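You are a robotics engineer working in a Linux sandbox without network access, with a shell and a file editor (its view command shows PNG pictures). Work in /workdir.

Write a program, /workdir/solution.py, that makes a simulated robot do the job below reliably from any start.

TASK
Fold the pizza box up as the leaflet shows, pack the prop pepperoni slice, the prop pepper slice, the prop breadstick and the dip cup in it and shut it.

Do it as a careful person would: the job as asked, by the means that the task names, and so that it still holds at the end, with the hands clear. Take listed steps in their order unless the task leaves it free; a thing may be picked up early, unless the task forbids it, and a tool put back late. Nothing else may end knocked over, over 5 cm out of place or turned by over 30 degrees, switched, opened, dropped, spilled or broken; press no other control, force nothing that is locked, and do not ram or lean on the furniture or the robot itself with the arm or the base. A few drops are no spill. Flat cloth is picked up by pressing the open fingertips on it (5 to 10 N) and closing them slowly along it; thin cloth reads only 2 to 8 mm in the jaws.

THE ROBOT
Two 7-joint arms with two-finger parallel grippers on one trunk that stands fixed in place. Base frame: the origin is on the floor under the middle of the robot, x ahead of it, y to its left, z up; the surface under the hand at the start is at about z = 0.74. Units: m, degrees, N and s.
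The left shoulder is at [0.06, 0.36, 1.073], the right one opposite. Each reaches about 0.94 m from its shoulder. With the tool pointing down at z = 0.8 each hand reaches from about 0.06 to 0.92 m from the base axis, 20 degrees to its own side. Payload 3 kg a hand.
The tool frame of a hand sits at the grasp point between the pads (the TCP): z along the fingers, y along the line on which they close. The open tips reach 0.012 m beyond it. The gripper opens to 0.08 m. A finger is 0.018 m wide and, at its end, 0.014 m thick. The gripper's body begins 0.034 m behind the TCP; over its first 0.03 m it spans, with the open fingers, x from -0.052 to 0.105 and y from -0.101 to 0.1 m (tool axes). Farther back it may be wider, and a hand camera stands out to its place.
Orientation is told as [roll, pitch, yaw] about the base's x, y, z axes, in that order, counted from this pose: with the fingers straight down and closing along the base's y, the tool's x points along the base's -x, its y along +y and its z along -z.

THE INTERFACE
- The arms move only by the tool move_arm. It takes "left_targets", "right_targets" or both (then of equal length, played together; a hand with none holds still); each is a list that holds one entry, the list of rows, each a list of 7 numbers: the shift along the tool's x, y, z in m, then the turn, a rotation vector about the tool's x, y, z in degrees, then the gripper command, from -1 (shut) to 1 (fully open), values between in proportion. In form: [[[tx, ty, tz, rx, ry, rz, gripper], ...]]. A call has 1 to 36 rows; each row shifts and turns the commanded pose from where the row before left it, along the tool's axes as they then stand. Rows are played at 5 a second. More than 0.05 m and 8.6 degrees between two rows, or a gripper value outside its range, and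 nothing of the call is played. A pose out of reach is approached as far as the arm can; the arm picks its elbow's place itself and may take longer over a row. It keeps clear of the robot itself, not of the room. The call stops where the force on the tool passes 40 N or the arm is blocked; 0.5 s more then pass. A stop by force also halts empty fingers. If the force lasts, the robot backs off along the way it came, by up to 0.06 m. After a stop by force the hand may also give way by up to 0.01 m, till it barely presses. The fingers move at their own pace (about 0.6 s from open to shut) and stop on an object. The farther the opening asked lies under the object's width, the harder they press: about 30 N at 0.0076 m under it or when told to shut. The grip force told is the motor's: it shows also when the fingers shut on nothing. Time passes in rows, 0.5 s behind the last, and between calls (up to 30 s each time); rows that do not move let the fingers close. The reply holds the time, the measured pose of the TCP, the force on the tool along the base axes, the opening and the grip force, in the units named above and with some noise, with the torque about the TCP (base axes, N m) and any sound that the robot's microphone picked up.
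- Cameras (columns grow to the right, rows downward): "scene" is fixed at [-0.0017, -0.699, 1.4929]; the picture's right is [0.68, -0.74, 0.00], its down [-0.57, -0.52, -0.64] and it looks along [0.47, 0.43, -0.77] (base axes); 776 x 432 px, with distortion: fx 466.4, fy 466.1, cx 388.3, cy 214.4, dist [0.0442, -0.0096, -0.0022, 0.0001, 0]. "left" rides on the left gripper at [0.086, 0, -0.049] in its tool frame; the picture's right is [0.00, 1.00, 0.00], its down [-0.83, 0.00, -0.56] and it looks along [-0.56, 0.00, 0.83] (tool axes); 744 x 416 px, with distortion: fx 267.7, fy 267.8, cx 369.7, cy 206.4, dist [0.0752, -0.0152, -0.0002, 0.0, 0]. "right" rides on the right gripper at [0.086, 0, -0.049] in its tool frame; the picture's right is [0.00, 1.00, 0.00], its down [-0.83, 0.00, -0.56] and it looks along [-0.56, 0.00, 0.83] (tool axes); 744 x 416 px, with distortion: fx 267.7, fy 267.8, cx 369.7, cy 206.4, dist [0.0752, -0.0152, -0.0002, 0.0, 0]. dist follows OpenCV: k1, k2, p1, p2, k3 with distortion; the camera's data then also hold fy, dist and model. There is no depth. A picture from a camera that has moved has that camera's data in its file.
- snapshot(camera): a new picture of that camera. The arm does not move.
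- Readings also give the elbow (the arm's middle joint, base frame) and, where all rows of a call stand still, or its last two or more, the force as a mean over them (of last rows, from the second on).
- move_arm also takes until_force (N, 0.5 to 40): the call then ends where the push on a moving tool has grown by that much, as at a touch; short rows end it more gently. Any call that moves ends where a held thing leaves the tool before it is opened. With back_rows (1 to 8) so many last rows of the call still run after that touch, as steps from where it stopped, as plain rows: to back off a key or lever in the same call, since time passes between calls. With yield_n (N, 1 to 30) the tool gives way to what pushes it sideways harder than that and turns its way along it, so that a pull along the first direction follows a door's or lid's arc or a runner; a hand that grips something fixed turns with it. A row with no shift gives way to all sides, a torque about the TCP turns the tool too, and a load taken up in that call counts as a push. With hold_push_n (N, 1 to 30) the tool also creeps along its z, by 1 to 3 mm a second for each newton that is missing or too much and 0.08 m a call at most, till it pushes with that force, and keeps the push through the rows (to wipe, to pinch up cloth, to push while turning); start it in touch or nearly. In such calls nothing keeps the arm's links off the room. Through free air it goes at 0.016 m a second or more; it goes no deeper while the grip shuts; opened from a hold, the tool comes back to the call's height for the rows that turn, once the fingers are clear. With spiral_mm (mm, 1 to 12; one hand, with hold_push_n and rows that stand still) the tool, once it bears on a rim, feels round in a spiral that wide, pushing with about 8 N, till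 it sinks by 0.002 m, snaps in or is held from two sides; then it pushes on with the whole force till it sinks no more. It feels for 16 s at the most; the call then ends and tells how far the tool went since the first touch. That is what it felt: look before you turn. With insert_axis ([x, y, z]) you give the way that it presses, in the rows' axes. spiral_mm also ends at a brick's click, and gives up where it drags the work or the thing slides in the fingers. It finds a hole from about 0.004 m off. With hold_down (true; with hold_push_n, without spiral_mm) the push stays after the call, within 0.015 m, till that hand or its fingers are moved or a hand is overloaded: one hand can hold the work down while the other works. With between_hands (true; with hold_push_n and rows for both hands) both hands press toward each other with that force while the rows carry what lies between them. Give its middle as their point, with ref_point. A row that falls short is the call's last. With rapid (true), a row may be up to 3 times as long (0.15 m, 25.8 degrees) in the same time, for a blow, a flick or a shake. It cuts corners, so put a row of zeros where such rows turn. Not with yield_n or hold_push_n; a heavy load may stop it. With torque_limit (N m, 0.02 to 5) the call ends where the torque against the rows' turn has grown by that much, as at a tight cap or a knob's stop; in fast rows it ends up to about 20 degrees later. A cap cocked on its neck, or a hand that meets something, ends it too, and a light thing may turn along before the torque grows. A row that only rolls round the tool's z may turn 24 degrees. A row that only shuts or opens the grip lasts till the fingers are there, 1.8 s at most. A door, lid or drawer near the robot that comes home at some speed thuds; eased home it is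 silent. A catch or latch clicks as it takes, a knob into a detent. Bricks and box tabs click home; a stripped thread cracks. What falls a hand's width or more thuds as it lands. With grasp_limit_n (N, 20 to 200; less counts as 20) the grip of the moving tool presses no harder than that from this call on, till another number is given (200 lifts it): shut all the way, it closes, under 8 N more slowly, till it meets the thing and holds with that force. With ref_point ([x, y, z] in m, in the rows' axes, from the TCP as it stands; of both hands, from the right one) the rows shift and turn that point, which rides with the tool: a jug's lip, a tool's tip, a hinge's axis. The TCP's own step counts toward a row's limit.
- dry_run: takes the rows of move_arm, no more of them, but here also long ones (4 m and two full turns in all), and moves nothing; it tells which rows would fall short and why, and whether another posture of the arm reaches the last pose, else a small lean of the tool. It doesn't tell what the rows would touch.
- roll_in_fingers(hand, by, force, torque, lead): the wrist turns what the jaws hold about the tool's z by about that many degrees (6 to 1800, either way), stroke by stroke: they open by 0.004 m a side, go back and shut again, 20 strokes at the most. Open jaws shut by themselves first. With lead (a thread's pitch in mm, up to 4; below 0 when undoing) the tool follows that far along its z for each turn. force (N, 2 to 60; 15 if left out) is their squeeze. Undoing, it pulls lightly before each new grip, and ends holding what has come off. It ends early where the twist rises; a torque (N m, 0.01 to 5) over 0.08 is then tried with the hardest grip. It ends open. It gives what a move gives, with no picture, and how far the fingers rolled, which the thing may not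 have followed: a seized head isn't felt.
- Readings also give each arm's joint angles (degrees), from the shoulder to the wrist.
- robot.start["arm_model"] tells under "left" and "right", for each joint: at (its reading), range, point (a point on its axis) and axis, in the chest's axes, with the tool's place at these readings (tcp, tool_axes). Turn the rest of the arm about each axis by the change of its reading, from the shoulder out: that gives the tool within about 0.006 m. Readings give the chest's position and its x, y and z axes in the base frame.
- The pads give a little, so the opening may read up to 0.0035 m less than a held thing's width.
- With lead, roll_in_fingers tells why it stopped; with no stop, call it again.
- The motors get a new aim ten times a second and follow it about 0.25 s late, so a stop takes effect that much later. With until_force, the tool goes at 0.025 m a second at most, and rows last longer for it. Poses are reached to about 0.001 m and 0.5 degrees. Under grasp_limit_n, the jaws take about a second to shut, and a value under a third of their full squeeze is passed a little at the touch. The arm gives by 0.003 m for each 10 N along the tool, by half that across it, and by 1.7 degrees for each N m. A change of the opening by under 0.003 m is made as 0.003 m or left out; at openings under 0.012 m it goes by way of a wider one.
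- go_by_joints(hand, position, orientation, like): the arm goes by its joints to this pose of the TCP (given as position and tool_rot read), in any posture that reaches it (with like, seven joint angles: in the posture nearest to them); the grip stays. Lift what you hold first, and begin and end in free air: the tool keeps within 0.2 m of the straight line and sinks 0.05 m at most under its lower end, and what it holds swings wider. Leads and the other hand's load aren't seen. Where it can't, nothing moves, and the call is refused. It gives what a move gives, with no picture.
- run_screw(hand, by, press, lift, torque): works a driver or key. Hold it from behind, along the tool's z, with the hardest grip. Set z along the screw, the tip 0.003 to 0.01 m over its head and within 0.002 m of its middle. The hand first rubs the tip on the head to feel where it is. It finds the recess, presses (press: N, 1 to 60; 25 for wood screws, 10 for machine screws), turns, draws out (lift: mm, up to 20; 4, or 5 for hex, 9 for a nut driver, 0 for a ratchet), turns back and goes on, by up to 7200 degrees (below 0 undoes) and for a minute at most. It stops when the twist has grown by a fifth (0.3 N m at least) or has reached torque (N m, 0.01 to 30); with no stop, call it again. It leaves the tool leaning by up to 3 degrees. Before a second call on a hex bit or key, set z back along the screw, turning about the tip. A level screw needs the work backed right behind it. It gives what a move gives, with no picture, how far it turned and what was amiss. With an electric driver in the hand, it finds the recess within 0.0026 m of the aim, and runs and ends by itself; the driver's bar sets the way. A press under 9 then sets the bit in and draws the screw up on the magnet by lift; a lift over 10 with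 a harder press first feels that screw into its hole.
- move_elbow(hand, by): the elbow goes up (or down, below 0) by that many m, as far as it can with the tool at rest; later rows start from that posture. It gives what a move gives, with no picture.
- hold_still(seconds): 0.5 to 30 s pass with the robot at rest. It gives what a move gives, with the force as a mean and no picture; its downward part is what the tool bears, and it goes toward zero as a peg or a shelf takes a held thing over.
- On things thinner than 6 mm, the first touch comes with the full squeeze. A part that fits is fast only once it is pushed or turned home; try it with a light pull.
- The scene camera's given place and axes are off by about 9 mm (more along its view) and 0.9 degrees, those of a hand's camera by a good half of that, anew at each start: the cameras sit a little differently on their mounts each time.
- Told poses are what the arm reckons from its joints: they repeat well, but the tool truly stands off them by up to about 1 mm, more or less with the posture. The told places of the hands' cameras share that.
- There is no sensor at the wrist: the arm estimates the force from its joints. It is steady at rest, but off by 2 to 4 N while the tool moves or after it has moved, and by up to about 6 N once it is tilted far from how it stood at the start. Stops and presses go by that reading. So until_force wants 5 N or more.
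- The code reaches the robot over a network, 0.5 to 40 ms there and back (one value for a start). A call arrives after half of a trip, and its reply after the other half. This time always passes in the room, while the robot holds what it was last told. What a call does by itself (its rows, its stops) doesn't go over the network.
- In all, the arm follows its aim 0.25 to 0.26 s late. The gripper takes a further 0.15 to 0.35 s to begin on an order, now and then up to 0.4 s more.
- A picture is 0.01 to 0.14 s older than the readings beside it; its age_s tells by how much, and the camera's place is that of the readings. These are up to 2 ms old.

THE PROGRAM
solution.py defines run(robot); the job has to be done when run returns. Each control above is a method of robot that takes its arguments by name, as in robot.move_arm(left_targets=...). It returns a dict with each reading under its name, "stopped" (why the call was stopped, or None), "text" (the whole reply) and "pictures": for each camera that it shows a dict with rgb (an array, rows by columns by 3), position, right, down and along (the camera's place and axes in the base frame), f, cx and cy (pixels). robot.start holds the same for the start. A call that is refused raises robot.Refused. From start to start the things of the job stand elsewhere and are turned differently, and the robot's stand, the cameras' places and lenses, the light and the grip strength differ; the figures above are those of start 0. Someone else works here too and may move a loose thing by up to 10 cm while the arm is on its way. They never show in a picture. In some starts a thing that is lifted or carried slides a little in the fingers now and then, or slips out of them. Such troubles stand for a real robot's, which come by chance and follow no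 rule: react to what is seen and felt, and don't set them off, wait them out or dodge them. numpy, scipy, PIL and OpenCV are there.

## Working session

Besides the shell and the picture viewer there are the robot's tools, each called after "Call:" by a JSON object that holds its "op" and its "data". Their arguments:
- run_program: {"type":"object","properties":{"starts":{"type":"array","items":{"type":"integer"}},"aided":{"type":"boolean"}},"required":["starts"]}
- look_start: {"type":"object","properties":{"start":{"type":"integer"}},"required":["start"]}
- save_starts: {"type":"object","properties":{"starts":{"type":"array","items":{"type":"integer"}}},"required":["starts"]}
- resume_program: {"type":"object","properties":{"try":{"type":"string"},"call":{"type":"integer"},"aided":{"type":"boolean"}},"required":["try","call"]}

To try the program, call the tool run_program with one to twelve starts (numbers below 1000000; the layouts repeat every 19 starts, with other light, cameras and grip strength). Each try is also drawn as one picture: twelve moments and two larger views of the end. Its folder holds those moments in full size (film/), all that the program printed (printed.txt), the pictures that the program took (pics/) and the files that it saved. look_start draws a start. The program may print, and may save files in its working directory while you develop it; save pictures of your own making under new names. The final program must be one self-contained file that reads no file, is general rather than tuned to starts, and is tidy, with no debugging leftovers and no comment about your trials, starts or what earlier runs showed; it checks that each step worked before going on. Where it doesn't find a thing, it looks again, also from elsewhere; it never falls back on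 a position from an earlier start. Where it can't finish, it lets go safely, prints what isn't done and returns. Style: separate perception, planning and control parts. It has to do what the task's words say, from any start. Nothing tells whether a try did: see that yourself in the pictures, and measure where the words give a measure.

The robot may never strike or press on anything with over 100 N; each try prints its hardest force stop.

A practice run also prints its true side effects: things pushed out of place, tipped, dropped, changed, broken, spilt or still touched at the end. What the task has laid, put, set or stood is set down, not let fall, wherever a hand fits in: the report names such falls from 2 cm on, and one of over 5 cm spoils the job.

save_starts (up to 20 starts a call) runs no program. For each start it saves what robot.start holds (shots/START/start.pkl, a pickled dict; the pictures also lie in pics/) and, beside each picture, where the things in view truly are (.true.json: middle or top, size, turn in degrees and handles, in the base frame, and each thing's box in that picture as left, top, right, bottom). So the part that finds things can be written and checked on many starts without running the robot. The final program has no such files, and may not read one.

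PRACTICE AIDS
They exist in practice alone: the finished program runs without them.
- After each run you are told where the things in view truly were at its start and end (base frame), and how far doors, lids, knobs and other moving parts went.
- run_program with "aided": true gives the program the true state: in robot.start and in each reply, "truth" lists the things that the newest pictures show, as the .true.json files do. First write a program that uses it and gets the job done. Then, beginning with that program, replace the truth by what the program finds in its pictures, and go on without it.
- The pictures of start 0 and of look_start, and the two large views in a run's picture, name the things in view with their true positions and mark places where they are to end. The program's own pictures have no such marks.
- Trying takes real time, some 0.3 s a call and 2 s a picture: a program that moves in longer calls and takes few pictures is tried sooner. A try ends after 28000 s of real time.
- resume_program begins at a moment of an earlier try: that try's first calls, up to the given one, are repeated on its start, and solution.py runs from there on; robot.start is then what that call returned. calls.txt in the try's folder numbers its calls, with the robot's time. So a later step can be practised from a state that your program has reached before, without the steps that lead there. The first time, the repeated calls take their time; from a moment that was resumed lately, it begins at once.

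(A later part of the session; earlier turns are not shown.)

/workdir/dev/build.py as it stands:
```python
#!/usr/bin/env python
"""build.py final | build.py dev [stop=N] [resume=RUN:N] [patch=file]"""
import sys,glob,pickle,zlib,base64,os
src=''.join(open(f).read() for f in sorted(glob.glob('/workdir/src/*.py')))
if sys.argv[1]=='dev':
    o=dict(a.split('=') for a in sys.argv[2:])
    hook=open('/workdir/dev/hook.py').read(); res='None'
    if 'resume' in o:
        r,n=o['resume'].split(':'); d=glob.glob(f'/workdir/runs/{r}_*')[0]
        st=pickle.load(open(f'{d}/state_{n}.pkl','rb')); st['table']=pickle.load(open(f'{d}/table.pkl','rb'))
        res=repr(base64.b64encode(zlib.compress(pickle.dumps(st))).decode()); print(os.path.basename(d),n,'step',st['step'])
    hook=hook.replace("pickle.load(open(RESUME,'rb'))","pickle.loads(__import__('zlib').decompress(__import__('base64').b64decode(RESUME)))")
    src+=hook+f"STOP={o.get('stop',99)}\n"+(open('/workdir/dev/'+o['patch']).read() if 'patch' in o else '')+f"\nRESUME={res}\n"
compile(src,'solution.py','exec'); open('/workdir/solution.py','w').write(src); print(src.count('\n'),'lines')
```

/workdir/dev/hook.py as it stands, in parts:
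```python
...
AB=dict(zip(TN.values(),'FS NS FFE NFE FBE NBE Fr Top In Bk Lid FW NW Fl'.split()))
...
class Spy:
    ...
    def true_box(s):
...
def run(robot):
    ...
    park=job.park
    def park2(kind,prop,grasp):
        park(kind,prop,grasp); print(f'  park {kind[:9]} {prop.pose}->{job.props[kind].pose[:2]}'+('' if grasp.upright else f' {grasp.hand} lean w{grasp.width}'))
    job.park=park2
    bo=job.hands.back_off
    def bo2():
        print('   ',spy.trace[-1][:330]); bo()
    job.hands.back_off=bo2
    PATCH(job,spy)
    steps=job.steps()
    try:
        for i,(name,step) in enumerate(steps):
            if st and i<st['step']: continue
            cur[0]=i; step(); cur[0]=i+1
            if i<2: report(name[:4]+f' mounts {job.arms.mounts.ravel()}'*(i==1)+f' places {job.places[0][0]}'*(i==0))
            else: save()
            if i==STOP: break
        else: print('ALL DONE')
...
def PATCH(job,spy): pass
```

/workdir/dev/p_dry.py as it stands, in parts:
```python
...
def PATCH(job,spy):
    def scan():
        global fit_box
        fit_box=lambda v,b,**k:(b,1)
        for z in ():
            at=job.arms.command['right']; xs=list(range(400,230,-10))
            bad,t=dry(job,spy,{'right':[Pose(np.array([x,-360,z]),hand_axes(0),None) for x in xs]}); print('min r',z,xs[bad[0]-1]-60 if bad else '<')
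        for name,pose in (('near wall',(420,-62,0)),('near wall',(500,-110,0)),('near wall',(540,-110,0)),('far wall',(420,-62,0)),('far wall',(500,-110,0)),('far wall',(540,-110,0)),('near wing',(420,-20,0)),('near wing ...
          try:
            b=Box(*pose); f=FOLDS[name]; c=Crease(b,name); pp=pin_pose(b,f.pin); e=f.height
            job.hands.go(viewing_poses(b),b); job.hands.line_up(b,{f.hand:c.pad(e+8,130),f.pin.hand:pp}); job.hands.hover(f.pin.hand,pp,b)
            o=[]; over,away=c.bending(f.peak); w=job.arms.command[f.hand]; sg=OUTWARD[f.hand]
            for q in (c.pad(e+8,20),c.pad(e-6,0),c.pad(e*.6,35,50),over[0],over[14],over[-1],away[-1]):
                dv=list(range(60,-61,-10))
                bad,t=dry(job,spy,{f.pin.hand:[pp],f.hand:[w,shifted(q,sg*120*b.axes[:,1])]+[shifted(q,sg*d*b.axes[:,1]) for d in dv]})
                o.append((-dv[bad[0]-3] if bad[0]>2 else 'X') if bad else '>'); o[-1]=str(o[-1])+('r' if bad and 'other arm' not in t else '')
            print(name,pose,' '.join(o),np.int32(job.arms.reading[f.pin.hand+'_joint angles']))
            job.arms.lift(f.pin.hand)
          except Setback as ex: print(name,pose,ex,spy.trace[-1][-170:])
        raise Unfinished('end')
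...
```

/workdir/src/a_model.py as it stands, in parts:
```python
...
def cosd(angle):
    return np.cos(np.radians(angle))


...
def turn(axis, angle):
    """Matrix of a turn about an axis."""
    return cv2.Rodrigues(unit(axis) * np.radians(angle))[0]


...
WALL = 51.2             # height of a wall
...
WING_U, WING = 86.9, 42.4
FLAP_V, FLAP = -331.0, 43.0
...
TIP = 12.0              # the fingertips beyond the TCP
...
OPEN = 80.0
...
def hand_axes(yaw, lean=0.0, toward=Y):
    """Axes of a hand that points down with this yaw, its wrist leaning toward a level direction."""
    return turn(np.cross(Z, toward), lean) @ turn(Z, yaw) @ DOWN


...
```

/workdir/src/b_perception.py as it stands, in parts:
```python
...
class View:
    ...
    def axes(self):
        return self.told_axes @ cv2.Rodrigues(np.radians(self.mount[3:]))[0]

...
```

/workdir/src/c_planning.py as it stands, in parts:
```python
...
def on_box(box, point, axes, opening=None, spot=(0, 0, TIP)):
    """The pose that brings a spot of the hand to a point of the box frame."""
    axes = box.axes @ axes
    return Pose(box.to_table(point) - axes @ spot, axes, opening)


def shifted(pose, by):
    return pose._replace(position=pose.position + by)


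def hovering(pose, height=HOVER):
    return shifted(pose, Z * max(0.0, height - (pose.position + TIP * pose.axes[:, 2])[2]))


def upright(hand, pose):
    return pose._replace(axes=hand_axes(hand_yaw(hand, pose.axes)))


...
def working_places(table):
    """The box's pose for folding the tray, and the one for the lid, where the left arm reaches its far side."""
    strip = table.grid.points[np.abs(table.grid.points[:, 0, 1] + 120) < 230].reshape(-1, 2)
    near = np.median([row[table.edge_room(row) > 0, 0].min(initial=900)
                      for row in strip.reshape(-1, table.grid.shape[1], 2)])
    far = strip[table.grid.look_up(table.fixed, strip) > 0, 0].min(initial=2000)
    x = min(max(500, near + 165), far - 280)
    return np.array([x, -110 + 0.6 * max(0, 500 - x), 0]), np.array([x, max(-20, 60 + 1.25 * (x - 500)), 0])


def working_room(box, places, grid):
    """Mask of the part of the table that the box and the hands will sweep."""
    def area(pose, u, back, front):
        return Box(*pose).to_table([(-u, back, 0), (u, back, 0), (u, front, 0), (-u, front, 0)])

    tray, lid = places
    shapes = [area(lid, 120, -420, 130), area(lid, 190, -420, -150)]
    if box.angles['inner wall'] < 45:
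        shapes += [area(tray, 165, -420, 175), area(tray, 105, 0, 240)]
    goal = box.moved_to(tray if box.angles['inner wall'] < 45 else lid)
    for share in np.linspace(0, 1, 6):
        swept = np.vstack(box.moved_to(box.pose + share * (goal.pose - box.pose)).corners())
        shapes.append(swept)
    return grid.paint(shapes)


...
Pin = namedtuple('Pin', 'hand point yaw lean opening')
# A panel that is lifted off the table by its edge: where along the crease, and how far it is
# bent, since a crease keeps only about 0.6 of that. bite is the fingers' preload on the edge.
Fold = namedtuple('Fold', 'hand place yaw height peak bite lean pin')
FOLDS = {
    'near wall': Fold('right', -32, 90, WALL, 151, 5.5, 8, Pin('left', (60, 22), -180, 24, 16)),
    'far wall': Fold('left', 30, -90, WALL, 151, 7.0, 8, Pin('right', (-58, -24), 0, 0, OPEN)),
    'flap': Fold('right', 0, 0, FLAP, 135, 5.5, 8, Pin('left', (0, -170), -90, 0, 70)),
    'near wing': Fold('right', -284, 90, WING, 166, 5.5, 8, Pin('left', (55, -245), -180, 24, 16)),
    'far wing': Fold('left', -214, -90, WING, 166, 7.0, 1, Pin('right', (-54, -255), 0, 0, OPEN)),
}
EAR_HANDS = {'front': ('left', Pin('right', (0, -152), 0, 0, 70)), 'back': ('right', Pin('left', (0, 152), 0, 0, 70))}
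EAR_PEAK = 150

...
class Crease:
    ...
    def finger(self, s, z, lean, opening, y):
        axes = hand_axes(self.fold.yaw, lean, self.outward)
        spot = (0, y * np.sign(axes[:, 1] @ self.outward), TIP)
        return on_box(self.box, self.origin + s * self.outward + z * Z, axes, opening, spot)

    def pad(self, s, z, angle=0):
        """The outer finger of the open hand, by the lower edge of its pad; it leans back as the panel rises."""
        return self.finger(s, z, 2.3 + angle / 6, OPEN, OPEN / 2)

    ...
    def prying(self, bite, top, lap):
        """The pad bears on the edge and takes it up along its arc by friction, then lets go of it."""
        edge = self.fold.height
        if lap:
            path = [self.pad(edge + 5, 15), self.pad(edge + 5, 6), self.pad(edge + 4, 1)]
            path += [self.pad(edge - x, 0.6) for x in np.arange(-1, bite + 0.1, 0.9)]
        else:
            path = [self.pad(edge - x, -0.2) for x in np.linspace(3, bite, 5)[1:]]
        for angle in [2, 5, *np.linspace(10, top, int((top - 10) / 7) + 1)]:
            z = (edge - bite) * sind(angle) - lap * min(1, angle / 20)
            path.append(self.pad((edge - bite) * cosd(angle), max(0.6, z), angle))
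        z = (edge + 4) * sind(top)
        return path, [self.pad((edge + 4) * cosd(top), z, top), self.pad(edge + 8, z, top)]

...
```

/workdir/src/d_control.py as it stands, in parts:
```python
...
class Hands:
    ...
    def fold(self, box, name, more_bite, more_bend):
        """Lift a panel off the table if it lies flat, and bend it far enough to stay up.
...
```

View /workdir/v/a.png

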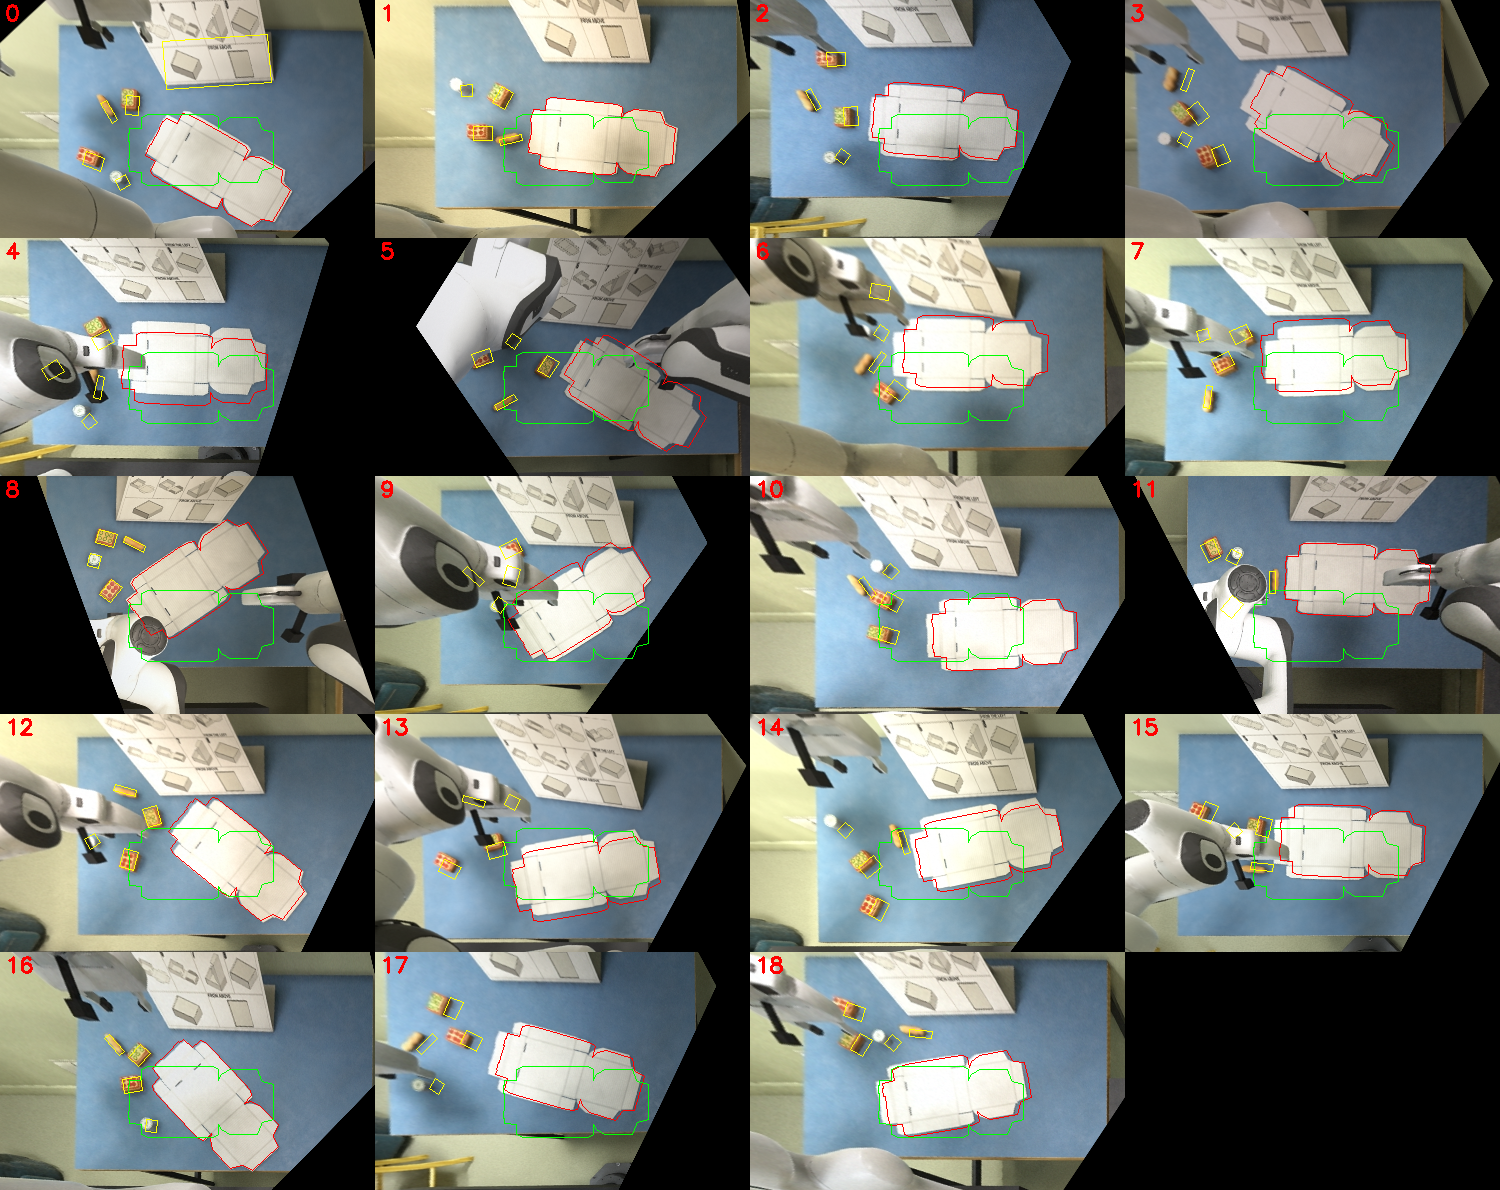

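```bash
cd /workdir && python - <<'EOF'
p='src/c_planning.py'; s=open(p).read()
s=s.replace("Pin('left', (60, 22), -180, 24, 16)","Pin('left', (72, 16), -180, 24, 16)")
s=s.replace("Fold('right', -284, 90, WING, 166, 5.5, 8, Pin('left', (55, -245), -180, 24, 16))","Fold('right', -291, 90, WING, 166, 5.5, 8, Pin('left', (76, -239), -180, 24, 16))")
s=s.replace("Fold('left', -214, -90, WING, 166, 7.0, 1, Pin('right', (-54, -255), 0, 0, OPEN))","Fold('left', -213, -90, WING, 166, 7.0, 1, Pin('right', (-64, -265), 0, 0, OPEN))")
old=s[s.index("    x = min(max(500, near + 165), far - 280)"):s.index("def working_room")]
s=s.replace(old,'''    tray, lid = (min(max(500, near + 165), far - room) for room in (280, 255))
    return (np.array([tray, -110 + 0.6 * max(0, 500 - tray), 0]),
            np.array([lid, 60 + max(1.25 * (lid - 500), 0.7 * (500 - lid)), 0]))


''')
open(p,'w').write(s)
p='dev/hook.py'; s=open(p).read()
s=s.replace("    PATCH(job,spy)\n","""    ach=job.achieve
    job.achieve=lambda what,is_done,action,creases=(),tries=4: ach(what,is_done,action,creases,min(tries,TRIES) if creases else tries)
    PATCH(job,spy)
""")
open(p,'w').write(s)
p='dev/build.py'; s=open(p).read()
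s=s.replace("""f"STOP={o.get('stop',99)}\\n\"""","""f"STOP={o.get('stop',99)}\\nTRIES={o.get('tries',99)}\\n\"""")
open(p,'w').write(s)
EOF
python dev/build.py dev resume=062:117 tries=2
```

```text
062_start3 117 step 2
1797 lines
```

Call:
{"op": "resume_program", "data": {"try": "062_start3", "call": 117, "aided": true}}

```text
start 3: the program ran to its end; ended at 260 s after 56 calls; force stops 0; side effects: none; picture: runs/067_start3/film.png
truly, at the start (base frame, m): pizza box middle [0.643, -0.117, 0.741], turned 150.0 degrees; prop pepperoni slice middle [0.478, 0.217, 0.751], turned 111.0 degrees; pizza box inside top [0.643, -0.119, 0.743], turned 150.0 degrees; prop pepper slice middle [0.646, 0.308, 0.751], turned 128.0 degrees; prop breadstick middle [0.779, 0.35, 0.751], turned -109.0 degrees; dip cup middle [0.541, 0.36, 0.753], turned -30.0 degrees; pizza box right back ear middle [0.481, -0.164, 0.741], turned to 0.0 degrees (shut 90.0, open 0.0); pizza box right side middle [0.542, -0.058, 0.741], turned to 0.0 degrees (shut 90.0, open 0.0); pizza box back wall middle [0.582, -0.223, 0.741], turned to -0.0 degrees (shut 90.0, open 0.0); pizza box right lid wing middle [0.429, -0.273, 0.741], turned to 0.0 degrees (shut 90.0, open 0.0); pizza box lid middle [0.523, -0.324, 0.741], turned to 0.0 degrees (shut 90.0, open 0.0); pizza box right front ear middle [0.604, 0.048, 0.741], turned to -0.0 degrees (shut 90.0, open 0.0); pizza box left back ear middle [0.683, -0.281, 0.741], turned to 0.0 degrees (shut 90.0, open 0.0); pizza box left side middle [0.745, -0.176, 0.741], turned to 0.0 degrees (shut 90.0, open 0.0); pizza box front wall middle [0.705, -0.011, 0.741], turned to -0.0 degrees (shut 90.0, open 0.0); pizza box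 left lid wing middle [0.614, -0.381, 0.741], turned to 0.0 degrees (shut 90.0, open 0.0)
truly, at the end (base frame, m): pizza box middle [0.494, -0.111, 0.742], turned -180.0 degrees; prop pepperoni slice middle [0.411, 0.252, 0.751], turned 171.0 degrees; pizza box inside top [0.494, -0.113, 0.743], turned -180.0 degrees; prop pepper slice middle [0.646, 0.308, 0.751], turned 128.0 degrees; prop breadstick middle [0.779, 0.35, 0.751], turned -109.0 degrees; dip cup middle [0.541, 0.36, 0.753], turned -30.0 degrees; pizza box right front ear middle [0.378, 0.011, 0.751], turned to -0.1 degrees (shut 90.0, open 0.0); pizza box wall top middle [0.493, 0.04, 0.742], turned to 0.0 degrees (shut 90.0, open 0.0); pizza box front wall middle [0.493, 0.011, 0.742], turned to 0.0 degrees (shut 90.0, open 0.0); pizza box inner wall middle [0.493, 0.068, 0.742], turned to 0.0 degrees (shut 90.0, open 0.0); pizza box right lid wing middle [0.388, -0.355, 0.742], turned to 0.0 degrees (shut 90.0, open 0.0); pizza box right side middle [0.378, -0.112, 0.751], turned to 21.2 degrees (shut 90.0, open 0.0); pizza box lid middle [0.495, -0.351, 0.742], turned to 0.0 degrees (shut 90.0, open 0.0); pizza box right back ear middle [0.379, -0.234, 0.751], turned to -0.0 degrees (shut 90.0, open 0.0); pizza box lid flap middle [0.495, -0.463, 0.741], turned to -0.0 degrees (shut 90.0, open 0.0); pizza box left front ear middle [0.61, 0.012, 0.742], turned to 0.1 degrees (shut 90.0, open 0.0)
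truly, parts that move: pizza box right back ear turns from 90 (shut) to 0 (open) degrees: 0 at the start, 0 to 0 on the way, -0 at the end; pizza box right side turns from 90 (shut) to 0 (open) degrees: 0 at the start, 0 to 46.2 on the way, 21.2 at the end; pizza box back wall turns from 90 (shut) to 0 (open) degrees: -0 at the start, -0 to 0.7 on the way, -0 at the end; pizza box right lid wing turns from 90 (shut) to 0 (open) degrees: 0 at the start, 0 to 0 on the way, 0 at the end; pizza box lid turns from 90 (shut) to 0 (open) degrees: 0 at the start, 0 to 0 on the way, 0 at the end; pizza box right front ear turns from 90 (shut) to 0 (open) degrees: -0 at the start, -0.1 to -0 on the way, -0.1 at the end; pizza box left back ear turns from 90 (shut) to 0 (open) degrees: 0 at the start, 0 to 0.2 on the way, 0.2 at the end; pizza box left side turns from 90 (shut) to 0 (open) degrees: 0 at the start, 0 to 2.2 on the way, 1.3 at the end
#146 t211  q0.95 [ 497.  -114.5   -2.3] err[ 0.4 -0.  -0.1] 
fold the near wall: a pose was out of reach
    164 pry:1246 t=246 l [570.  -92.5  20.4] F[ 7.3  0.2 22.4] w14.7 r [ 408.1 -143.    58.5] F[ 1.9  1.9 -1.3] w79.8 J[ 24 48 17 103 23 17 -169] [ 58 15 -24 157 -5 0 -47] right hand out of reach, approached as far as the arm can: row 1 (row 1: the arm would meet the other arm; short by 0.005 m and 0.0 degrees)
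#171 t257  q0.95 [ 494.2 -111.4    0.2] err[ 0.4  0.1 -0.1] NS=21/21
STOPPED fold the side walls : could not fold the near wall
    169 go:1125 t=257 l [420.5  28.8 228.9] F[ 0.1 -0.8  0.5] w79.8 r [ 406.3 -370.9  240.3] F[ 1.9  1.6 -0.7] w79.8 J[ 55 -1 -12 136 1 45 39] [ 33 -34 -37 160 -26 51 20] 
clicks 0 real 135s
```

```bash
cd /workdir && cat > dev/tr.py <<'EOF'
#!/usr/bin/env python
"""tr.py RUN from to [j]: compact trace"""
import sys,glob,re
d=glob.glob(f'/workdir/runs/{sys.argv[1]}_*')[0]; a,b=int(sys.argv[2]),int(sys.argv[3]); opt=sys.argv[4] if len(sys.argv)>4 else 'lr'
for l in open(d+'/trace.txt'):
    n=int(l.split()[0])
    if a<=n<=b:
        l=re.sub(r'\s+',' ',l).replace('[ ','[').replace(' ]',']')
        if 'j' not in opt: l=re.sub(r' J\[[^\]]*\] \[[^\]]*\]','',l)
        if 'l' not in opt: l=re.sub(r' l \[[^\]]*\] F\[[^\]]*\] w\S+','',l)
        if 'r' not in opt: l=re.sub(r' r \[[^\]]*\] F\[[^\]]*\] w\S+','',l)
        print(l[:260])
EOF
python dev/tr.py 067 119 165 lrj
```

```text
119 line_up:1134 t=154 l [577. 20.2 161.] F[-0.7 -0.7 1.6] w15.5 r [382.4 -367.3 162.1] F[3.1 1.5 -1.8] w80.0 J[30 24 2 111 -1 43 -149] [0 -20 0 169 0 30 -87] 
120 hover:1148 t=156 l [576.9 20.2 160.9] F[1.2 0.3 1.2] w15.5 r [381.4 -139.4 141.4] F[2.7 2.2 -1.4] w80.0 J[30 24 2 111 -1 43 -149] [14 -5 20 159 1 24 -52] 
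122 fold:1261 t=157 l [576.9 19.7 161.4] F[0.9 -0.2 0.1] w15.5 r [382. -140.7 33.6] F[3.2 0.7 -0.9] w80.0 J[30 24 2 111 -1 43 -149] [19 17 8 154 -32 6 -26] 
123 hover:1148 t=159 l [568.1 -99.8 141.6] F[1. -0.4 1.3] w15.5 r [381.6 -140.3 33.6] F[3.9 0.6 -0.7] w80.0 J[21 34 19 106 18 28 -162] [19 17 8 154 -32 6 -26] 
125 pin:1221 t=160 l [569. -100.6 34.5] F[1. 0.2 2.] w15.5 r [381.5 -140.4 33.6] F[3.1 0.8 -0.5] w80.0 J[23 47 19 102 19 20 -167] [19 17 8 154 -32 6 -26] 
126 pin:1224 t=162 l [567.9 -98.9 21.1] F[1.2 -2.3 17.] w14.4 r [381.5 -140.3 33.7] F[3.3 0.8 -0.6] w80.0 J[23 48 19 102 19 17 -167] [19 17 8 154 -32 6 -26] 
127 pin:1226 t=164 l [567.9 -98.3 20.4] F[5.7 -4.7 22.7] w13.8 r [381.4 -140.4 33.6] F[3.2 0.8 -0.4] w80.0 J[22 48 19 103 19 17 -167] [19 17 8 154 -32 6 -26] 
128 pry:1233 t=165 l [567.8 -98.3 20.4] F[5.2 -4.3 22.9] w13.8 r [381.2 -140.2 22.2] F[1.6 2.1 -0.8] w80.0 J[22 48 19 103 19 17 -167] [22 20 5 154 -35 4 -24] 
129 pry:1235 t=166 l [567.8 -98.2 20.4] F[5.6 -4.7 22.5] w13.8 r [384.1 -140. 14.] F[2.1 -1.1 8.4] w80.0 J[22 48 19 103 19 17 -167] [22 22 4 152 -35 4 -24] 
130 pry:1240 t=168 l [567.7 -98.2 20.4] F[5.7 -4.5 22.6] w13.8 r [390.5 -140.7 13.9] F[-8.7 0.7 1.3] w80.0 J[22 48 19 103 19 17 -167] [21 22 5 152 -35 5 -25] 
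131 pry:1244 t=170 l [570.2 -96.6 21.] F[10.3 -1.9 22.5] w14.1 r [395.3 -142.9 39.2] F[-13.4 -3.6 -2.6] w80.2 J[23 48 19 103 19 17 -167] [32 17 -6 154 -42 3 -17] 
132 pry:1245 t=175 l [570.2 -96.5 21.] F[9.9 -1.2 23.3] w14.1 r [395.5 -142.8 39.3] F[-13.4 -3.3 -2.6] w80.2 J[23 48 19 103 19 17 -167] [32 17 -5 154 -42 3 -17] 
133 pry:1246 t=176 l [569.5 -96.2 20.3] F[8.1 -0.8 22.9] w14.2 r [380.6 -140.2 46.6] F[1.6 0.9 -1.6] w80.0 J[23 48 19 103 19 17 -167] [36 15 -8 156 -45 2 -13] 
134 pry:1244 t=180 l [568.8 -96.3 20.4] F[7. -0.7 23.3] w14.2 r [408. -141.6 51.4] F[1.6 1.9 -0.7] w80.0 J[23 48 19 103 19 17 -167] [41 16 -15 153 -45 1 -13] 
135 pry:1245 t=182 l [568.7 -96.3 20.4] F[6.3 -0.3 23.8] w14.2 r [407.9 -141.7 51.3] F[1.6 1.9 -0.7] w80.0 J[23 48 19 103 19 17 -167] [41 16 -15 153 -45 1 -13] 
136 pry:1246 t=183 l [568.6 -96.3 20.4] F[6.8 -0.2 23.3] w14.4 r [380.4 -140.1 60.9] F[1.6 2.1 -1.2] w80.0 J[23 48 19 103 19 17 -167] [46 12 -18 157 -50 2 -7] 
137 fold:1267 t=188 l [568.3 -96.3 20.3] F[4.9 0.2 23.9] w14.2 r [418.1 -142.8 28.5] F[0. 1.7 0.1] w0.0 J[23 48 19 103 19 17 -167] [45 23 -21 149 -58 -2 -1] 
138 fold:1268 t=198 l [567.9 -96.4 20.2] F[4.2 0.6 23.9] w14.2 r [418.1 -142.8 28.7] F[0.1 1.7 0.1] w0.0 J[23 48 19 103 19 17 -166] [45 23 -21 149 -58 -2 -1] 
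139 fold:1269 t=200 l [567.9 -96.4 20.2] F[4.5 -0.3 23.5] w14.2 r [355. -138.6 47.5] F[1. 2. -1.2] w0.0 J[23 48 19 103 19 17 -166] [42 14 -13 158 -52 1 -4] 
140 lift:1096 t=201 l [561.7 -95.5 140.] F[1.1 0.6 1.3] w15.5 r [355.5 -138.5 46.9] F[0.9 1.5 -1.] w0.0 J[22 32 19 108 20 27 -163] [42 14 -13 158 -51 1 -5] 
141 lift:1096 t=203 l [561.8 -95.7 139.7] F[0.3 -0.1 1.] w15.5 r [353.9 -138.4 140.4] F[2.3 1.9 -1.1] w0.0 J[22 33 19 108 20 27 -163] [34 -8 1 165 -15 17 -35] 
142 go:1123 t=203 l [561.7 -95.7 139.8] F[0.2 -0.1 1.] w15.5 r [354.2 -138.4 140.3] F[2. 1.7 -0.9] w0.0 J[22 33 19 108 20 27 -163] [34 -8 1 165 -16 18 -34] 
143 go:1124 t=205 l [568.9 20.6 140.3] F[-0.1 1.3 0.5] w15.5 r [380. -365.8 140.7] F[2.6 1.1 -0.1] w0.0 J[30 25 3 113 -2 41 -148] [19 -16 -24 170 -16 26 -76] 
144 go:1125 t=211 l [423.7 29.6 239.] F[0.3 0.4 0.6] w80.0 r [398.5 -369.3 239.1] F[0.9 0.6 -1.5] w79.8 J[50 -2 -8 136 0 46 39] [2 -30 -4 163 -3 46 4] 
147 line_up:1134 t=217 l [573.8 24.1 159.2] F[0.3 0.1 0.5] w16.0 r [380.6 -369.5 160.5] F[2.1 2.5 -0.2] w79.8 J[33 23 0 113 0 43 -149] [18 -21 -24 169 -16 31 -77] 
148 hover:1148 t=219 l [573.8 24.2 159.3] F[-0.1 0.1 0.4] w16.0 r [384.7 -142.2 140.6] F[2.8 2.8 0.2] w79.8 J[33 23 0 113 0 43 -149] [38 -4 -4 159 -4 24 -50] 
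150 fold:1261 t=220 l [573.6 24. 159.5] F[0.6 0.2 0.4] w16.0 r [384.6 -142. 32.7] F[1.4 1.6 -1.5] w79.8 J[33 23 0 113 0 43 -149] [37 17 -3 156 -3 4 -49] 
151 hover:1148 t=222 l [569.7 -96.2 138.9] F[1. -0.5 2.3] w16.0 r [384.8 -142. 32.3] F[1.8 1.6 -1.7] w79.8 J[25 33 15 107 23 28 -163] [37 17 -3 156 -3 4 -49] 
153 pin:1221 t=223 l [569.6 -97.1 31.2] F[0.7 -0.1 2.3] w16.0 r [384.6 -141.9 32.3] F[1.8 1.7 -2.] w79.8 J[24 47 17 103 22 18 -166] [37 17 -3 156 -3 4 -49] 
154 pin:1224 t=225 l [569.8 -95.1 21.1] F[0.7 -1.8 15.6] w15.0 r [384.6 -141.9 32.4] F[1.8 1.9 -2.2] w79.8 J[25 48 17 102 23 18 -168] [37 17 -3 156 -3 4 -49] 
155 pin:1226 t=226 l [569.8 -94.9 20.6] F[5.2 -3. 22.1] w14.6 r [384.6 -142. 32.4] F[1.9 1.6 -2.3] w79.8 J[25 48 17 103 23 17 -168] [37 17 -3 156 -3 4 -49] 
156 pry:1233 t=227 l [569.7 -94.9 20.7] F[4.8 -2.8 22.] w14.6 r [384.2 -142. 20.] F[0.5 1.2 -2.5] w79.8 J[25 48 17 103 23 17 -168] [37 20 -3 155 -4 2 -49] 
157 pry:1235 t=228 l [569.6 -94.9 20.6] F[4.9 -2.9 22.] w14.6 r [387.3 -141.8 14.] F[0.3 0.2 1.9] w79.8 J[25 48 17 103 23 17 -168] [36 21 -2 154 -4 1 -49] 
158 pry:1240 t=230 l [569.6 -94.8 20.7] F[4.8 -2.7 22.] w14.6 r [392.5 -142.8 13.9] F[-7.6 1.1 0.7] w80.0 J[25 48 17 103 23 17 -168] [35 21 -2 153 -4 2 -50] 
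159 pry:1244 t=233 l [570.8 -92.7 20.5] F[9.2 -0.4 22.8] w14.9 r [404.9 -142.5 42.1] F[1.9 0.6 -2.7] w79.8 J[24 48 17 103 23 17 -169] [48 17 -14 156 -3 0 -49] 
160 pry:1245 t=238 l [570.3 -92.7 20.5] F[8.1 -0.1 23.2] w14.7 r [404.7 -142.5 42.] F[2. 1.1 -2.8] w79.8 J[24 48 17 103 23 17 -169] [49 17 -15 156 -3 0 -49] 
161 pry:1246 t=238 l [569.9 -92.6 20.4] F[8.4 -0.5 22.5] w14.7 r [383.7 -142.4 47.6] F[2.5 -0.3 -0.9] w79.8 J[24 48 17 103 23 17 -169] [54 15 -18 159 -4 0 -46] 
162 pry:1244 t=243 l [570.3 -92.6 20.5] F[9.7 -0.4 21.7] w14.7 r [408. -143.9 51.8] F[-8.7 -0.7 0.8] w80.0 J[24 48 17 103 23 17 -169] [55 16 -21 157 -5 0 -48] 
163 pry:1245 t=245 l [570.2 -92.6 20.4] F[9.1 -0.1 22.4] w14.7 r [409.2 -143.2 51.9] F[-7. 0. 0.1] w80.0 J[24 48 17 103 23 17 -169] [55 17 -21 157 -4 0 -47] 
164 pry:1246 t=246 l [570. -92.5 20.4] F[7.3 0.2 22.4] w14.7 r [408.1 -143. 58.5] F[1.9 1.9 -1.3] w79.8 J[24 48 17 103 23 17 -169] [58 15 -24 157 -5 0 -47] right hand out of reach, approached as far as the arm can: row 1 (row 1: the arm would meet the other ar
165 draw_out:1176 t=248 l [565.4 -71.8 126.8] F[0.3 -0.1 2.] w16.0 r [409. -142.9 57.8] F[1.9 1.2 -0.2] w79.8 J[21 32 18 111 23 26 -166] [58 15 -24 157 -5 0 -47] 
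```

```bash
cd /workdir && cat > dev/p_snap.py <<'EOF'
def PATCH(job,spy):
    def snap():
        for c in ('scene','left','right'): spy.snapshot(camera=c)
        print({AB[k]:round(v) for k,v in spy.ang.items() if abs(v)>1}, spy.true_box().pose)
        print({n[10:] or n:round(t['centre'][2]*1000-740,1) for n,t in spy.th.items() if n.startswith('pizza')})
        raise SystemError
    job.steps=lambda:[('snap',snap)]*12
EOF
python dev/build.py dev resume=062:117 patch=p_snap.py; cat dev/show.py; head -3 runs/067_start3/calls.txt; sed -n '128,134p' runs/067_start3/calls.txt
```

```text
062_start3 117 step 2
1804 lines
import sys,cv2,numpy as np
run=sys.argv[1]; ims=[]
import glob
d=glob.glob(f'/workdir/runs/{run}_*')[0]
for n in sys.argv[2:]:
    f=glob.glob(f'{d}/pics/{int(n):03d}_*.png')[0]; x=cv2.imread(f)
    if 'scene' in f: x=cv2.resize(x[90:325,200:620],(744,416),interpolation=cv2.INTER_CUBIC)
    cv2.putText(x,n,(5,20),0,0.7,(0,0,255),2); ims.append(x)
if len(ims)%2 and len(ims)>1: ims.append(ims[0]*0)
cv2.imwrite('/workdir/v/a.png',np.vstack([np.hstack(ims[i:i+2]) for i in range(0,len(ims),2)]))
1 1.2 s move_arm
2 2.8 s move_arm
3 4.3 s move_arm
128 164.7 s move_arm
129 165.8 s move_arm
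130 167.9 s move_arm
131 170.4 s move_arm
132 175.0 s hold_still
133 175.9 s move_arm
134 179.8 s move_arm
```

Call:
{"op": "resume_program", "data": {"try": "067_start3", "call": 132, "aided": true}}

```text
start 3: the program ran to its end; ended at 176 s after 4 calls; force stops 0; side effects: pizza is still touched; pizza right side is still touched; picture: runs/068_start3/film.png
truly, at the start (base frame, m): pizza box middle [0.643, -0.117, 0.741], turned 150.0 degrees; prop pepperoni slice middle [0.478, 0.217, 0.751], turned 111.0 degrees; pizza box inside top [0.643, -0.119, 0.743], turned 150.0 degrees; prop pepper slice middle [0.646, 0.308, 0.751], turned 128.0 degrees; prop breadstick middle [0.779, 0.35, 0.751], turned -109.0 degrees; dip cup middle [0.541, 0.36, 0.753], turned -30.0 degrees; pizza box right back ear middle [0.481, -0.164, 0.741], turned to 0.0 degrees (shut 90.0, open 0.0); pizza box right side middle [0.542, -0.058, 0.741], turned to 0.0 degrees (shut 90.0, open 0.0); pizza box back wall middle [0.582, -0.223, 0.741], turned to -0.0 degrees (shut 90.0, open 0.0); pizza box right lid wing middle [0.429, -0.273, 0.741], turned to 0.0 degrees (shut 90.0, open 0.0); pizza box lid middle [0.523, -0.324, 0.741], turned to 0.0 degrees (shut 90.0, open 0.0); pizza box right front ear middle [0.604, 0.048, 0.741], turned to -0.0 degrees (shut 90.0, open 0.0); pizza box left back ear middle [0.683, -0.281, 0.741], turned to 0.0 degrees (shut 90.0, open 0.0); pizza box left side middle [0.745, -0.176, 0.741], turned to 0.0 degrees (shut 90.0, open 0.0); pizza box front wall middle [0.705, -0.011, 0.741], turned to -0.0 degrees (shut 90.0, open 0.0); pizza box left lid wing middle [0.614, -0.381, 0.741], turned to 0.0 degrees (shut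 90.0, open 0.0)
truly, at the end (base frame, m): pizza box middle [0.499, -0.115, 0.745], turned 178.0 degrees; prop pepperoni slice middle [0.411, 0.252, 0.751], turned 171.0 degrees; pizza box inside top [0.499, -0.117, 0.746], turned 178.0 degrees; dip cup middle [0.541, 0.36, 0.753], turned -30.0 degrees; pizza box right side middle [0.383, -0.11, 0.756], turned to 14.5 degrees (shut 90.0, open 0.0); pizza box left side middle [0.616, -0.12, 0.741], turned to 2.2 degrees (shut 90.0, open 0.0); pizza box right back ear middle [0.378, -0.232, 0.756], turned to 0.0 degrees (shut 90.0, open 0.0); pizza box left front ear middle [0.621, 0.002, 0.742], turned to 0.1 degrees (shut 90.0, open 0.0); pizza box front wall middle [0.504, 0.007, 0.745], turned to 0.2 degrees (shut 90.0, open 0.0); pizza box back wall middle [0.494, -0.237, 0.745], turned to 0.7 degrees (shut 90.0, open 0.0); pizza box wall top middle [0.505, 0.036, 0.745], turned to 0.0 degrees (shut 90.0, open 0.0); pizza box left back ear middle [0.611, -0.242, 0.742], turned to 0.1 degrees (shut 90.0, open 0.0); pizza box right front ear middle [0.388, 0.012, 0.756], turned to 0.0 degrees (shut 90.0, open 0.0); pizza box inner wall middle [0.506, 0.064, 0.745], turned to -0.0 degrees (shut 90.0, open 0.0); pizza box right lid wing middle [0.382, -0.353, 0.751], turned to 0.0 degrees (shut 90.0, open 0.0); pizza box lid middle [0.489, -0.354, 0.747], turned to -0.0 degrees (shut 90.0, open 0.0)
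truly, parts that move: pizza box right back ear turns from 90 (shut) to 0 (open) degrees: 0 at the start, 0 to 0 on the way, 0 at the end; pizza box right side turns from 90 (shut) to 0 (open) degrees: 0 at the start, 0 to 14.5 on the way, 14.5 at the end; pizza box back wall turns from 90 (shut) to 0 (open) degrees: -0 at the start, -0 to 0.7 on the way, 0.7 at the end; pizza box right lid wing turns from 90 (shut) to 0 (open) degrees: 0 at the start, 0 to 0 on the way, 0 at the end; pizza box lid turns from 90 (shut) to 0 (open) degrees: 0 at the start, 0 to 0 on the way, -0 at the end; pizza box right front ear turns from 90 (shut) to 0 (open) degrees: -0 at the start, -0 to -0 on the way, 0 at the end; pizza box left back ear turns from 90 (shut) to 0 (open) degrees: 0 at the start, 0 to 0.1 on the way, 0.1 at the end; pizza box left side turns from 90 (shut) to 0 (open) degrees: 0 at the start, 0 to 2.2 on the way, 2.2 at the end
{'NS': 14, 'FS': 2} [ 498.8 -115.1   -2.4]
Traceback (most recent call last):
  File "solution.py", line 1783, in run
    cur[0]=i; step(); cur[0]=i+1
              ~~~~^^
  File "solution.py", line 1800, in snap
    print({n[10:] or n:round(t['centre'][2]*1000-740,1) for n,t in spy.th.items() if n.startswith('pizza')})
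                             ~^^^^^^^^^^
KeyError: 'centre'

clicks 0 real 4s
```

```bash
cd /workdir && python - <<'EOF'
p='src/c_planning.py'; s=open(p).read()
s=s.replace('''    def pad(self, s, z, angle=0):
        """The outer finger of the open hand, by the lower edge of its pad; it leans back as the panel rises."""
        return self.finger(s, z, 2.3 + angle / 6, OPEN, OPEN / 2)''','''    def pad(self, s, z):
        """The outer finger of the open hand, by the lower edge of its pad."""
        return self.finger(s, z, 2.3, OPEN, OPEN / 2)''')
s=s.replace("max(0.6, z), angle))","max(0.6, z)))")
s=s.replace("return path, [self.pad((edge + 4) * cosd(top), z, top), self.pad(edge + 8, z, top)]","return path, [self.pad((edge + 4) * cosd(top), z), self.pad(edge + 8, z)]")
s=s.replace('''        axes = hand_axes(self.fold.yaw, lean, self.outward)
        spot = (0, y * np.sign(axes[:, 1] @ self.outward), TIP)
        return on_box(self.box, self.origin + s * self.outward + z * Z, axes, opening, spot)''','''        axes = hand_axes(self.fold.yaw, lean, self.outward) @ turn(Y, -self.fold.aside)
        corner = (5 * np.sign(self.fold.aside), y * np.sign(axes[:, 1] @ self.outward), TIP - 4)
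        return on_box(self.box, self.origin + s * self.outward + (z + 4) * Z, axes, opening, corner)''')
old=s[s.index("# A panel that is lifted off the table by its edge"):s.index("EAR_HANDS =")]
s=s.replace(old,'''# A panel that is lifted off the table by its edge: where along the crease, and how far it is
# bent, since a crease keeps only about 0.6 of that. bite is the fingers' preload on the edge.
# The hand leans back from the panel, and aside to keep its wrist off the other arm.
Fold = namedtuple('Fold', 'hand place yaw height peak bite lean aside pin')
FOLDS = {
    'near wall': Fold('right', -15, 90, WALL, 151, 5.5, 8, 15, Pin('left', (52, 10), -180, 24, 16)),
    'far wall': Fold('left', 12, -90, WALL, 151, 7.0, 8, 15, Pin('right', (-56, -12), 0, 0, OPEN)),
    'flap': Fold('right', 0, 0, FLAP, 135, 5.5, 8, 0, Pin('left', (0, -170), -90, 0, 70)),
    'near wing': Fold('right', -275, 90, WING, 166, 5.5, 8, 15, Pin('left', (55, -245), -180, 24, 16)),
    'far wing': Fold('left', -225, -90, WING, 166, 7.0, 4, 15, Pin('right', (-54, -255), 0, 0, OPEN)),
}
''')
open(p,'w').write(s)
p='dev/p_dry.py'; s=open(p).read()
s=s.replace("c.pad(e*.6,35,50)","c.pad(e*.6,35)")
s=s.replace("[w,shifted(q,sg*120*b.axes[:,1])]","[upright(f.hand,hovering(shifted(q,sg*120*b.axes[:,1]+30*X))),shifted(q,sg*70*b.axes[:,1])]")
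s=s.replace("('near wing',(420,-20,0))","('near wing',(445,98,0))").replace("('far wing',(420,-20,0))","('far wing',(445,98,0))")
open(p,'w').write(s)
EOF
python dev/build.py dev resume=062:117 patch=p_dry.py
```

```text
062_start3 117 step 2
1829 lines
```

Call:
{"op": "resume_program", "data": {"try": "062_start3", "call": 117}}

```text
start 3: the program ran to its end; ended at 317 s after 171 calls; force stops 0; side effects: none; picture: runs/069_start3/film.png
truly, at the start (base frame, m): pizza box middle [0.643, -0.117, 0.741], turned 150.0 degrees; prop pepperoni slice middle [0.478, 0.217, 0.751], turned 111.0 degrees; pizza box inside top [0.643, -0.119, 0.743], turned 150.0 degrees; prop pepper slice middle [0.646, 0.308, 0.751], turned 128.0 degrees; prop breadstick middle [0.779, 0.35, 0.751], turned -109.0 degrees; dip cup middle [0.541, 0.36, 0.753], turned -30.0 degrees; pizza box right back ear middle [0.481, -0.164, 0.741], turned to 0.0 degrees (shut 90.0, open 0.0); pizza box right side middle [0.542, -0.058, 0.741], turned to 0.0 degrees (shut 90.0, open 0.0); pizza box back wall middle [0.582, -0.223, 0.741], turned to -0.0 degrees (shut 90.0, open 0.0); pizza box right lid wing middle [0.429, -0.273, 0.741], turned to 0.0 degrees (shut 90.0, open 0.0); pizza box lid middle [0.523, -0.324, 0.741], turned to 0.0 degrees (shut 90.0, open 0.0); pizza box right front ear middle [0.604, 0.048, 0.741], turned to -0.0 degrees (shut 90.0, open 0.0); pizza box left back ear middle [0.683, -0.281, 0.741], turned to 0.0 degrees (shut 90.0, open 0.0); pizza box left side middle [0.745, -0.176, 0.741], turned to 0.0 degrees (shut 90.0, open 0.0); pizza box front wall middle [0.705, -0.011, 0.741], turned to -0.0 degrees (shut 90.0, open 0.0);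 pizza box left lid wing middle [0.614, -0.381, 0.741], turned to 0.0 degrees (shut 90.0, open 0.0)
truly, at the end (base frame, m): pizza box middle [0.495, -0.115, 0.741], turned 176.0 degrees; prop pepperoni slice middle [0.411, 0.252, 0.751], turned 171.0 degrees; pizza box inside top [0.495, -0.117, 0.743], turned 176.0 degrees; prop pepper slice middle [0.646, 0.308, 0.751], turned 128.0 degrees; prop breadstick middle [0.779, 0.35, 0.751], turned -109.0 degrees; dip cup middle [0.541, 0.36, 0.753], turned -30.0 degrees; pizza box back wall middle [0.487, -0.237, 0.741], turned to -0.0 degrees (shut 90.0, open 0.0); pizza box right side middle [0.378, -0.108, 0.742], turned to 0.0 degrees (shut 90.0, open 0.0); pizza box left side middle [0.612, -0.123, 0.742], turned to 0.0 degrees (shut 90.0, open 0.0); pizza box right back ear middle [0.371, -0.229, 0.742], turned to 0.0 degrees (shut 90.0, open 0.0); pizza box front wall middle [0.503, 0.007, 0.742], turned to 0.0 degrees (shut 90.0, open 0.0); pizza box left back ear middle [0.604, -0.244, 0.742], turned to 0.0 degrees (shut 90.0, open 0.0); pizza box wall top middle [0.504, 0.036, 0.742], turned to 0.0 degrees (shut 90.0, open 0.0); pizza box right front ear middle [0.386, 0.014, 0.742], turned to 0.0 degrees (shut 90.0, open 0.0); pizza box left front ear middle [0.619, 0.0, 0.742], turned to 0.1 degrees (shut 90.0, open 0.0); pizza box lid middle [0.48, -0.354, 0.741], turned to 0.0 degrees (shut 90.0, open 0.0)
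truly, parts that move: pizza box right back ear turns from 90 (shut) to 0 (open) degrees: 0 at the start, 0 to 0 on the way, 0 at the end; pizza box right side turns from 90 (shut) to 0 (open) degrees: 0 at the start, 0 to 0 on the way, 0 at the end; pizza box back wall turns from 90 (shut) to 0 (open) degrees: -0 at the start, -0 to -0 on the way, -0 at the end; pizza box right lid wing turns from 90 (shut) to 0 (open) degrees: 0 at the start, 0 to 0 on the way, 0 at the end; pizza box lid turns from 90 (shut) to 0 (open) degrees: 0 at the start, 0 to 0 on the way, 0 at the end; pizza box right front ear turns from 90 (shut) to 0 (open) degrees: -0 at the start, -0 to -0 on the way, 0 at the end; pizza box left back ear turns from 90 (shut) to 0 (open) degrees: 0 at the start, 0 to 0 on the way, 0 at the end; pizza box left side turns from 90 (shut) to 0 (open) degrees: 0 at the start, 0 to 0 on the way, 0 at the end
near wall (420, -62, 0) > > 30 > 50 > > [  46   18   -1  128   49   23 -179]
near wall (500, -110, 0) 40 30 10 > 30 40 > [  40   30    0  109   38   29 -171]
near wall (540, -110, 0) 40 30 10 > 30 40 > [  39   35   -1  101   36   33 -170]
far wall (420, -62, 0) > > > > > > > [ -5  -1  49 153   2  28  41]
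far wall (500, -110, 0) 50 50 50 > > 50 > [ -8   5  39 146  -6  29  37]
far wall (540, -110, 0) 40 30 30 20r 50 40 > [ -7  10  35 140 -11  32  37]
near wing (445, 98, 0) 40 30 10 Xr X 50 X [  73   33  -27  108   59   35 -176]
near wing (500, 60, 0) 30 30 10 -30 50 50 > [  66   43  -25   92   55   40 -171]
near wing (540, 110, 0) 40 30 10 > 50 > > [  60   42  -24   93   54   42 -175]
far wing (445, 98, 0) 30 30 30 > 40 30 60 [ -9  -6  43 158  10  27  24]
far wing (500, 60, 0) 20 20 20 50r 30 20 50 [-13   0  37 152   1  28  22]
far wing (540, 110, 0) 20 10 10 50r 20 20 40 [-12   9  37 141 -10  31  34]
STOPPED fold the side walls : end
    202 lift:1097 t=314 l [642.5 248.6 156.2] F[0.2 0.  1.4] w80.0 r [ 485.4 -144.8  141.5] F[ 2.2  1.7 -1.9] w80.0 J[ 65 37 -57 115 41 50 -106] [-12 9 37 141 -10 31 34] 
clicks 0 real 223s
```

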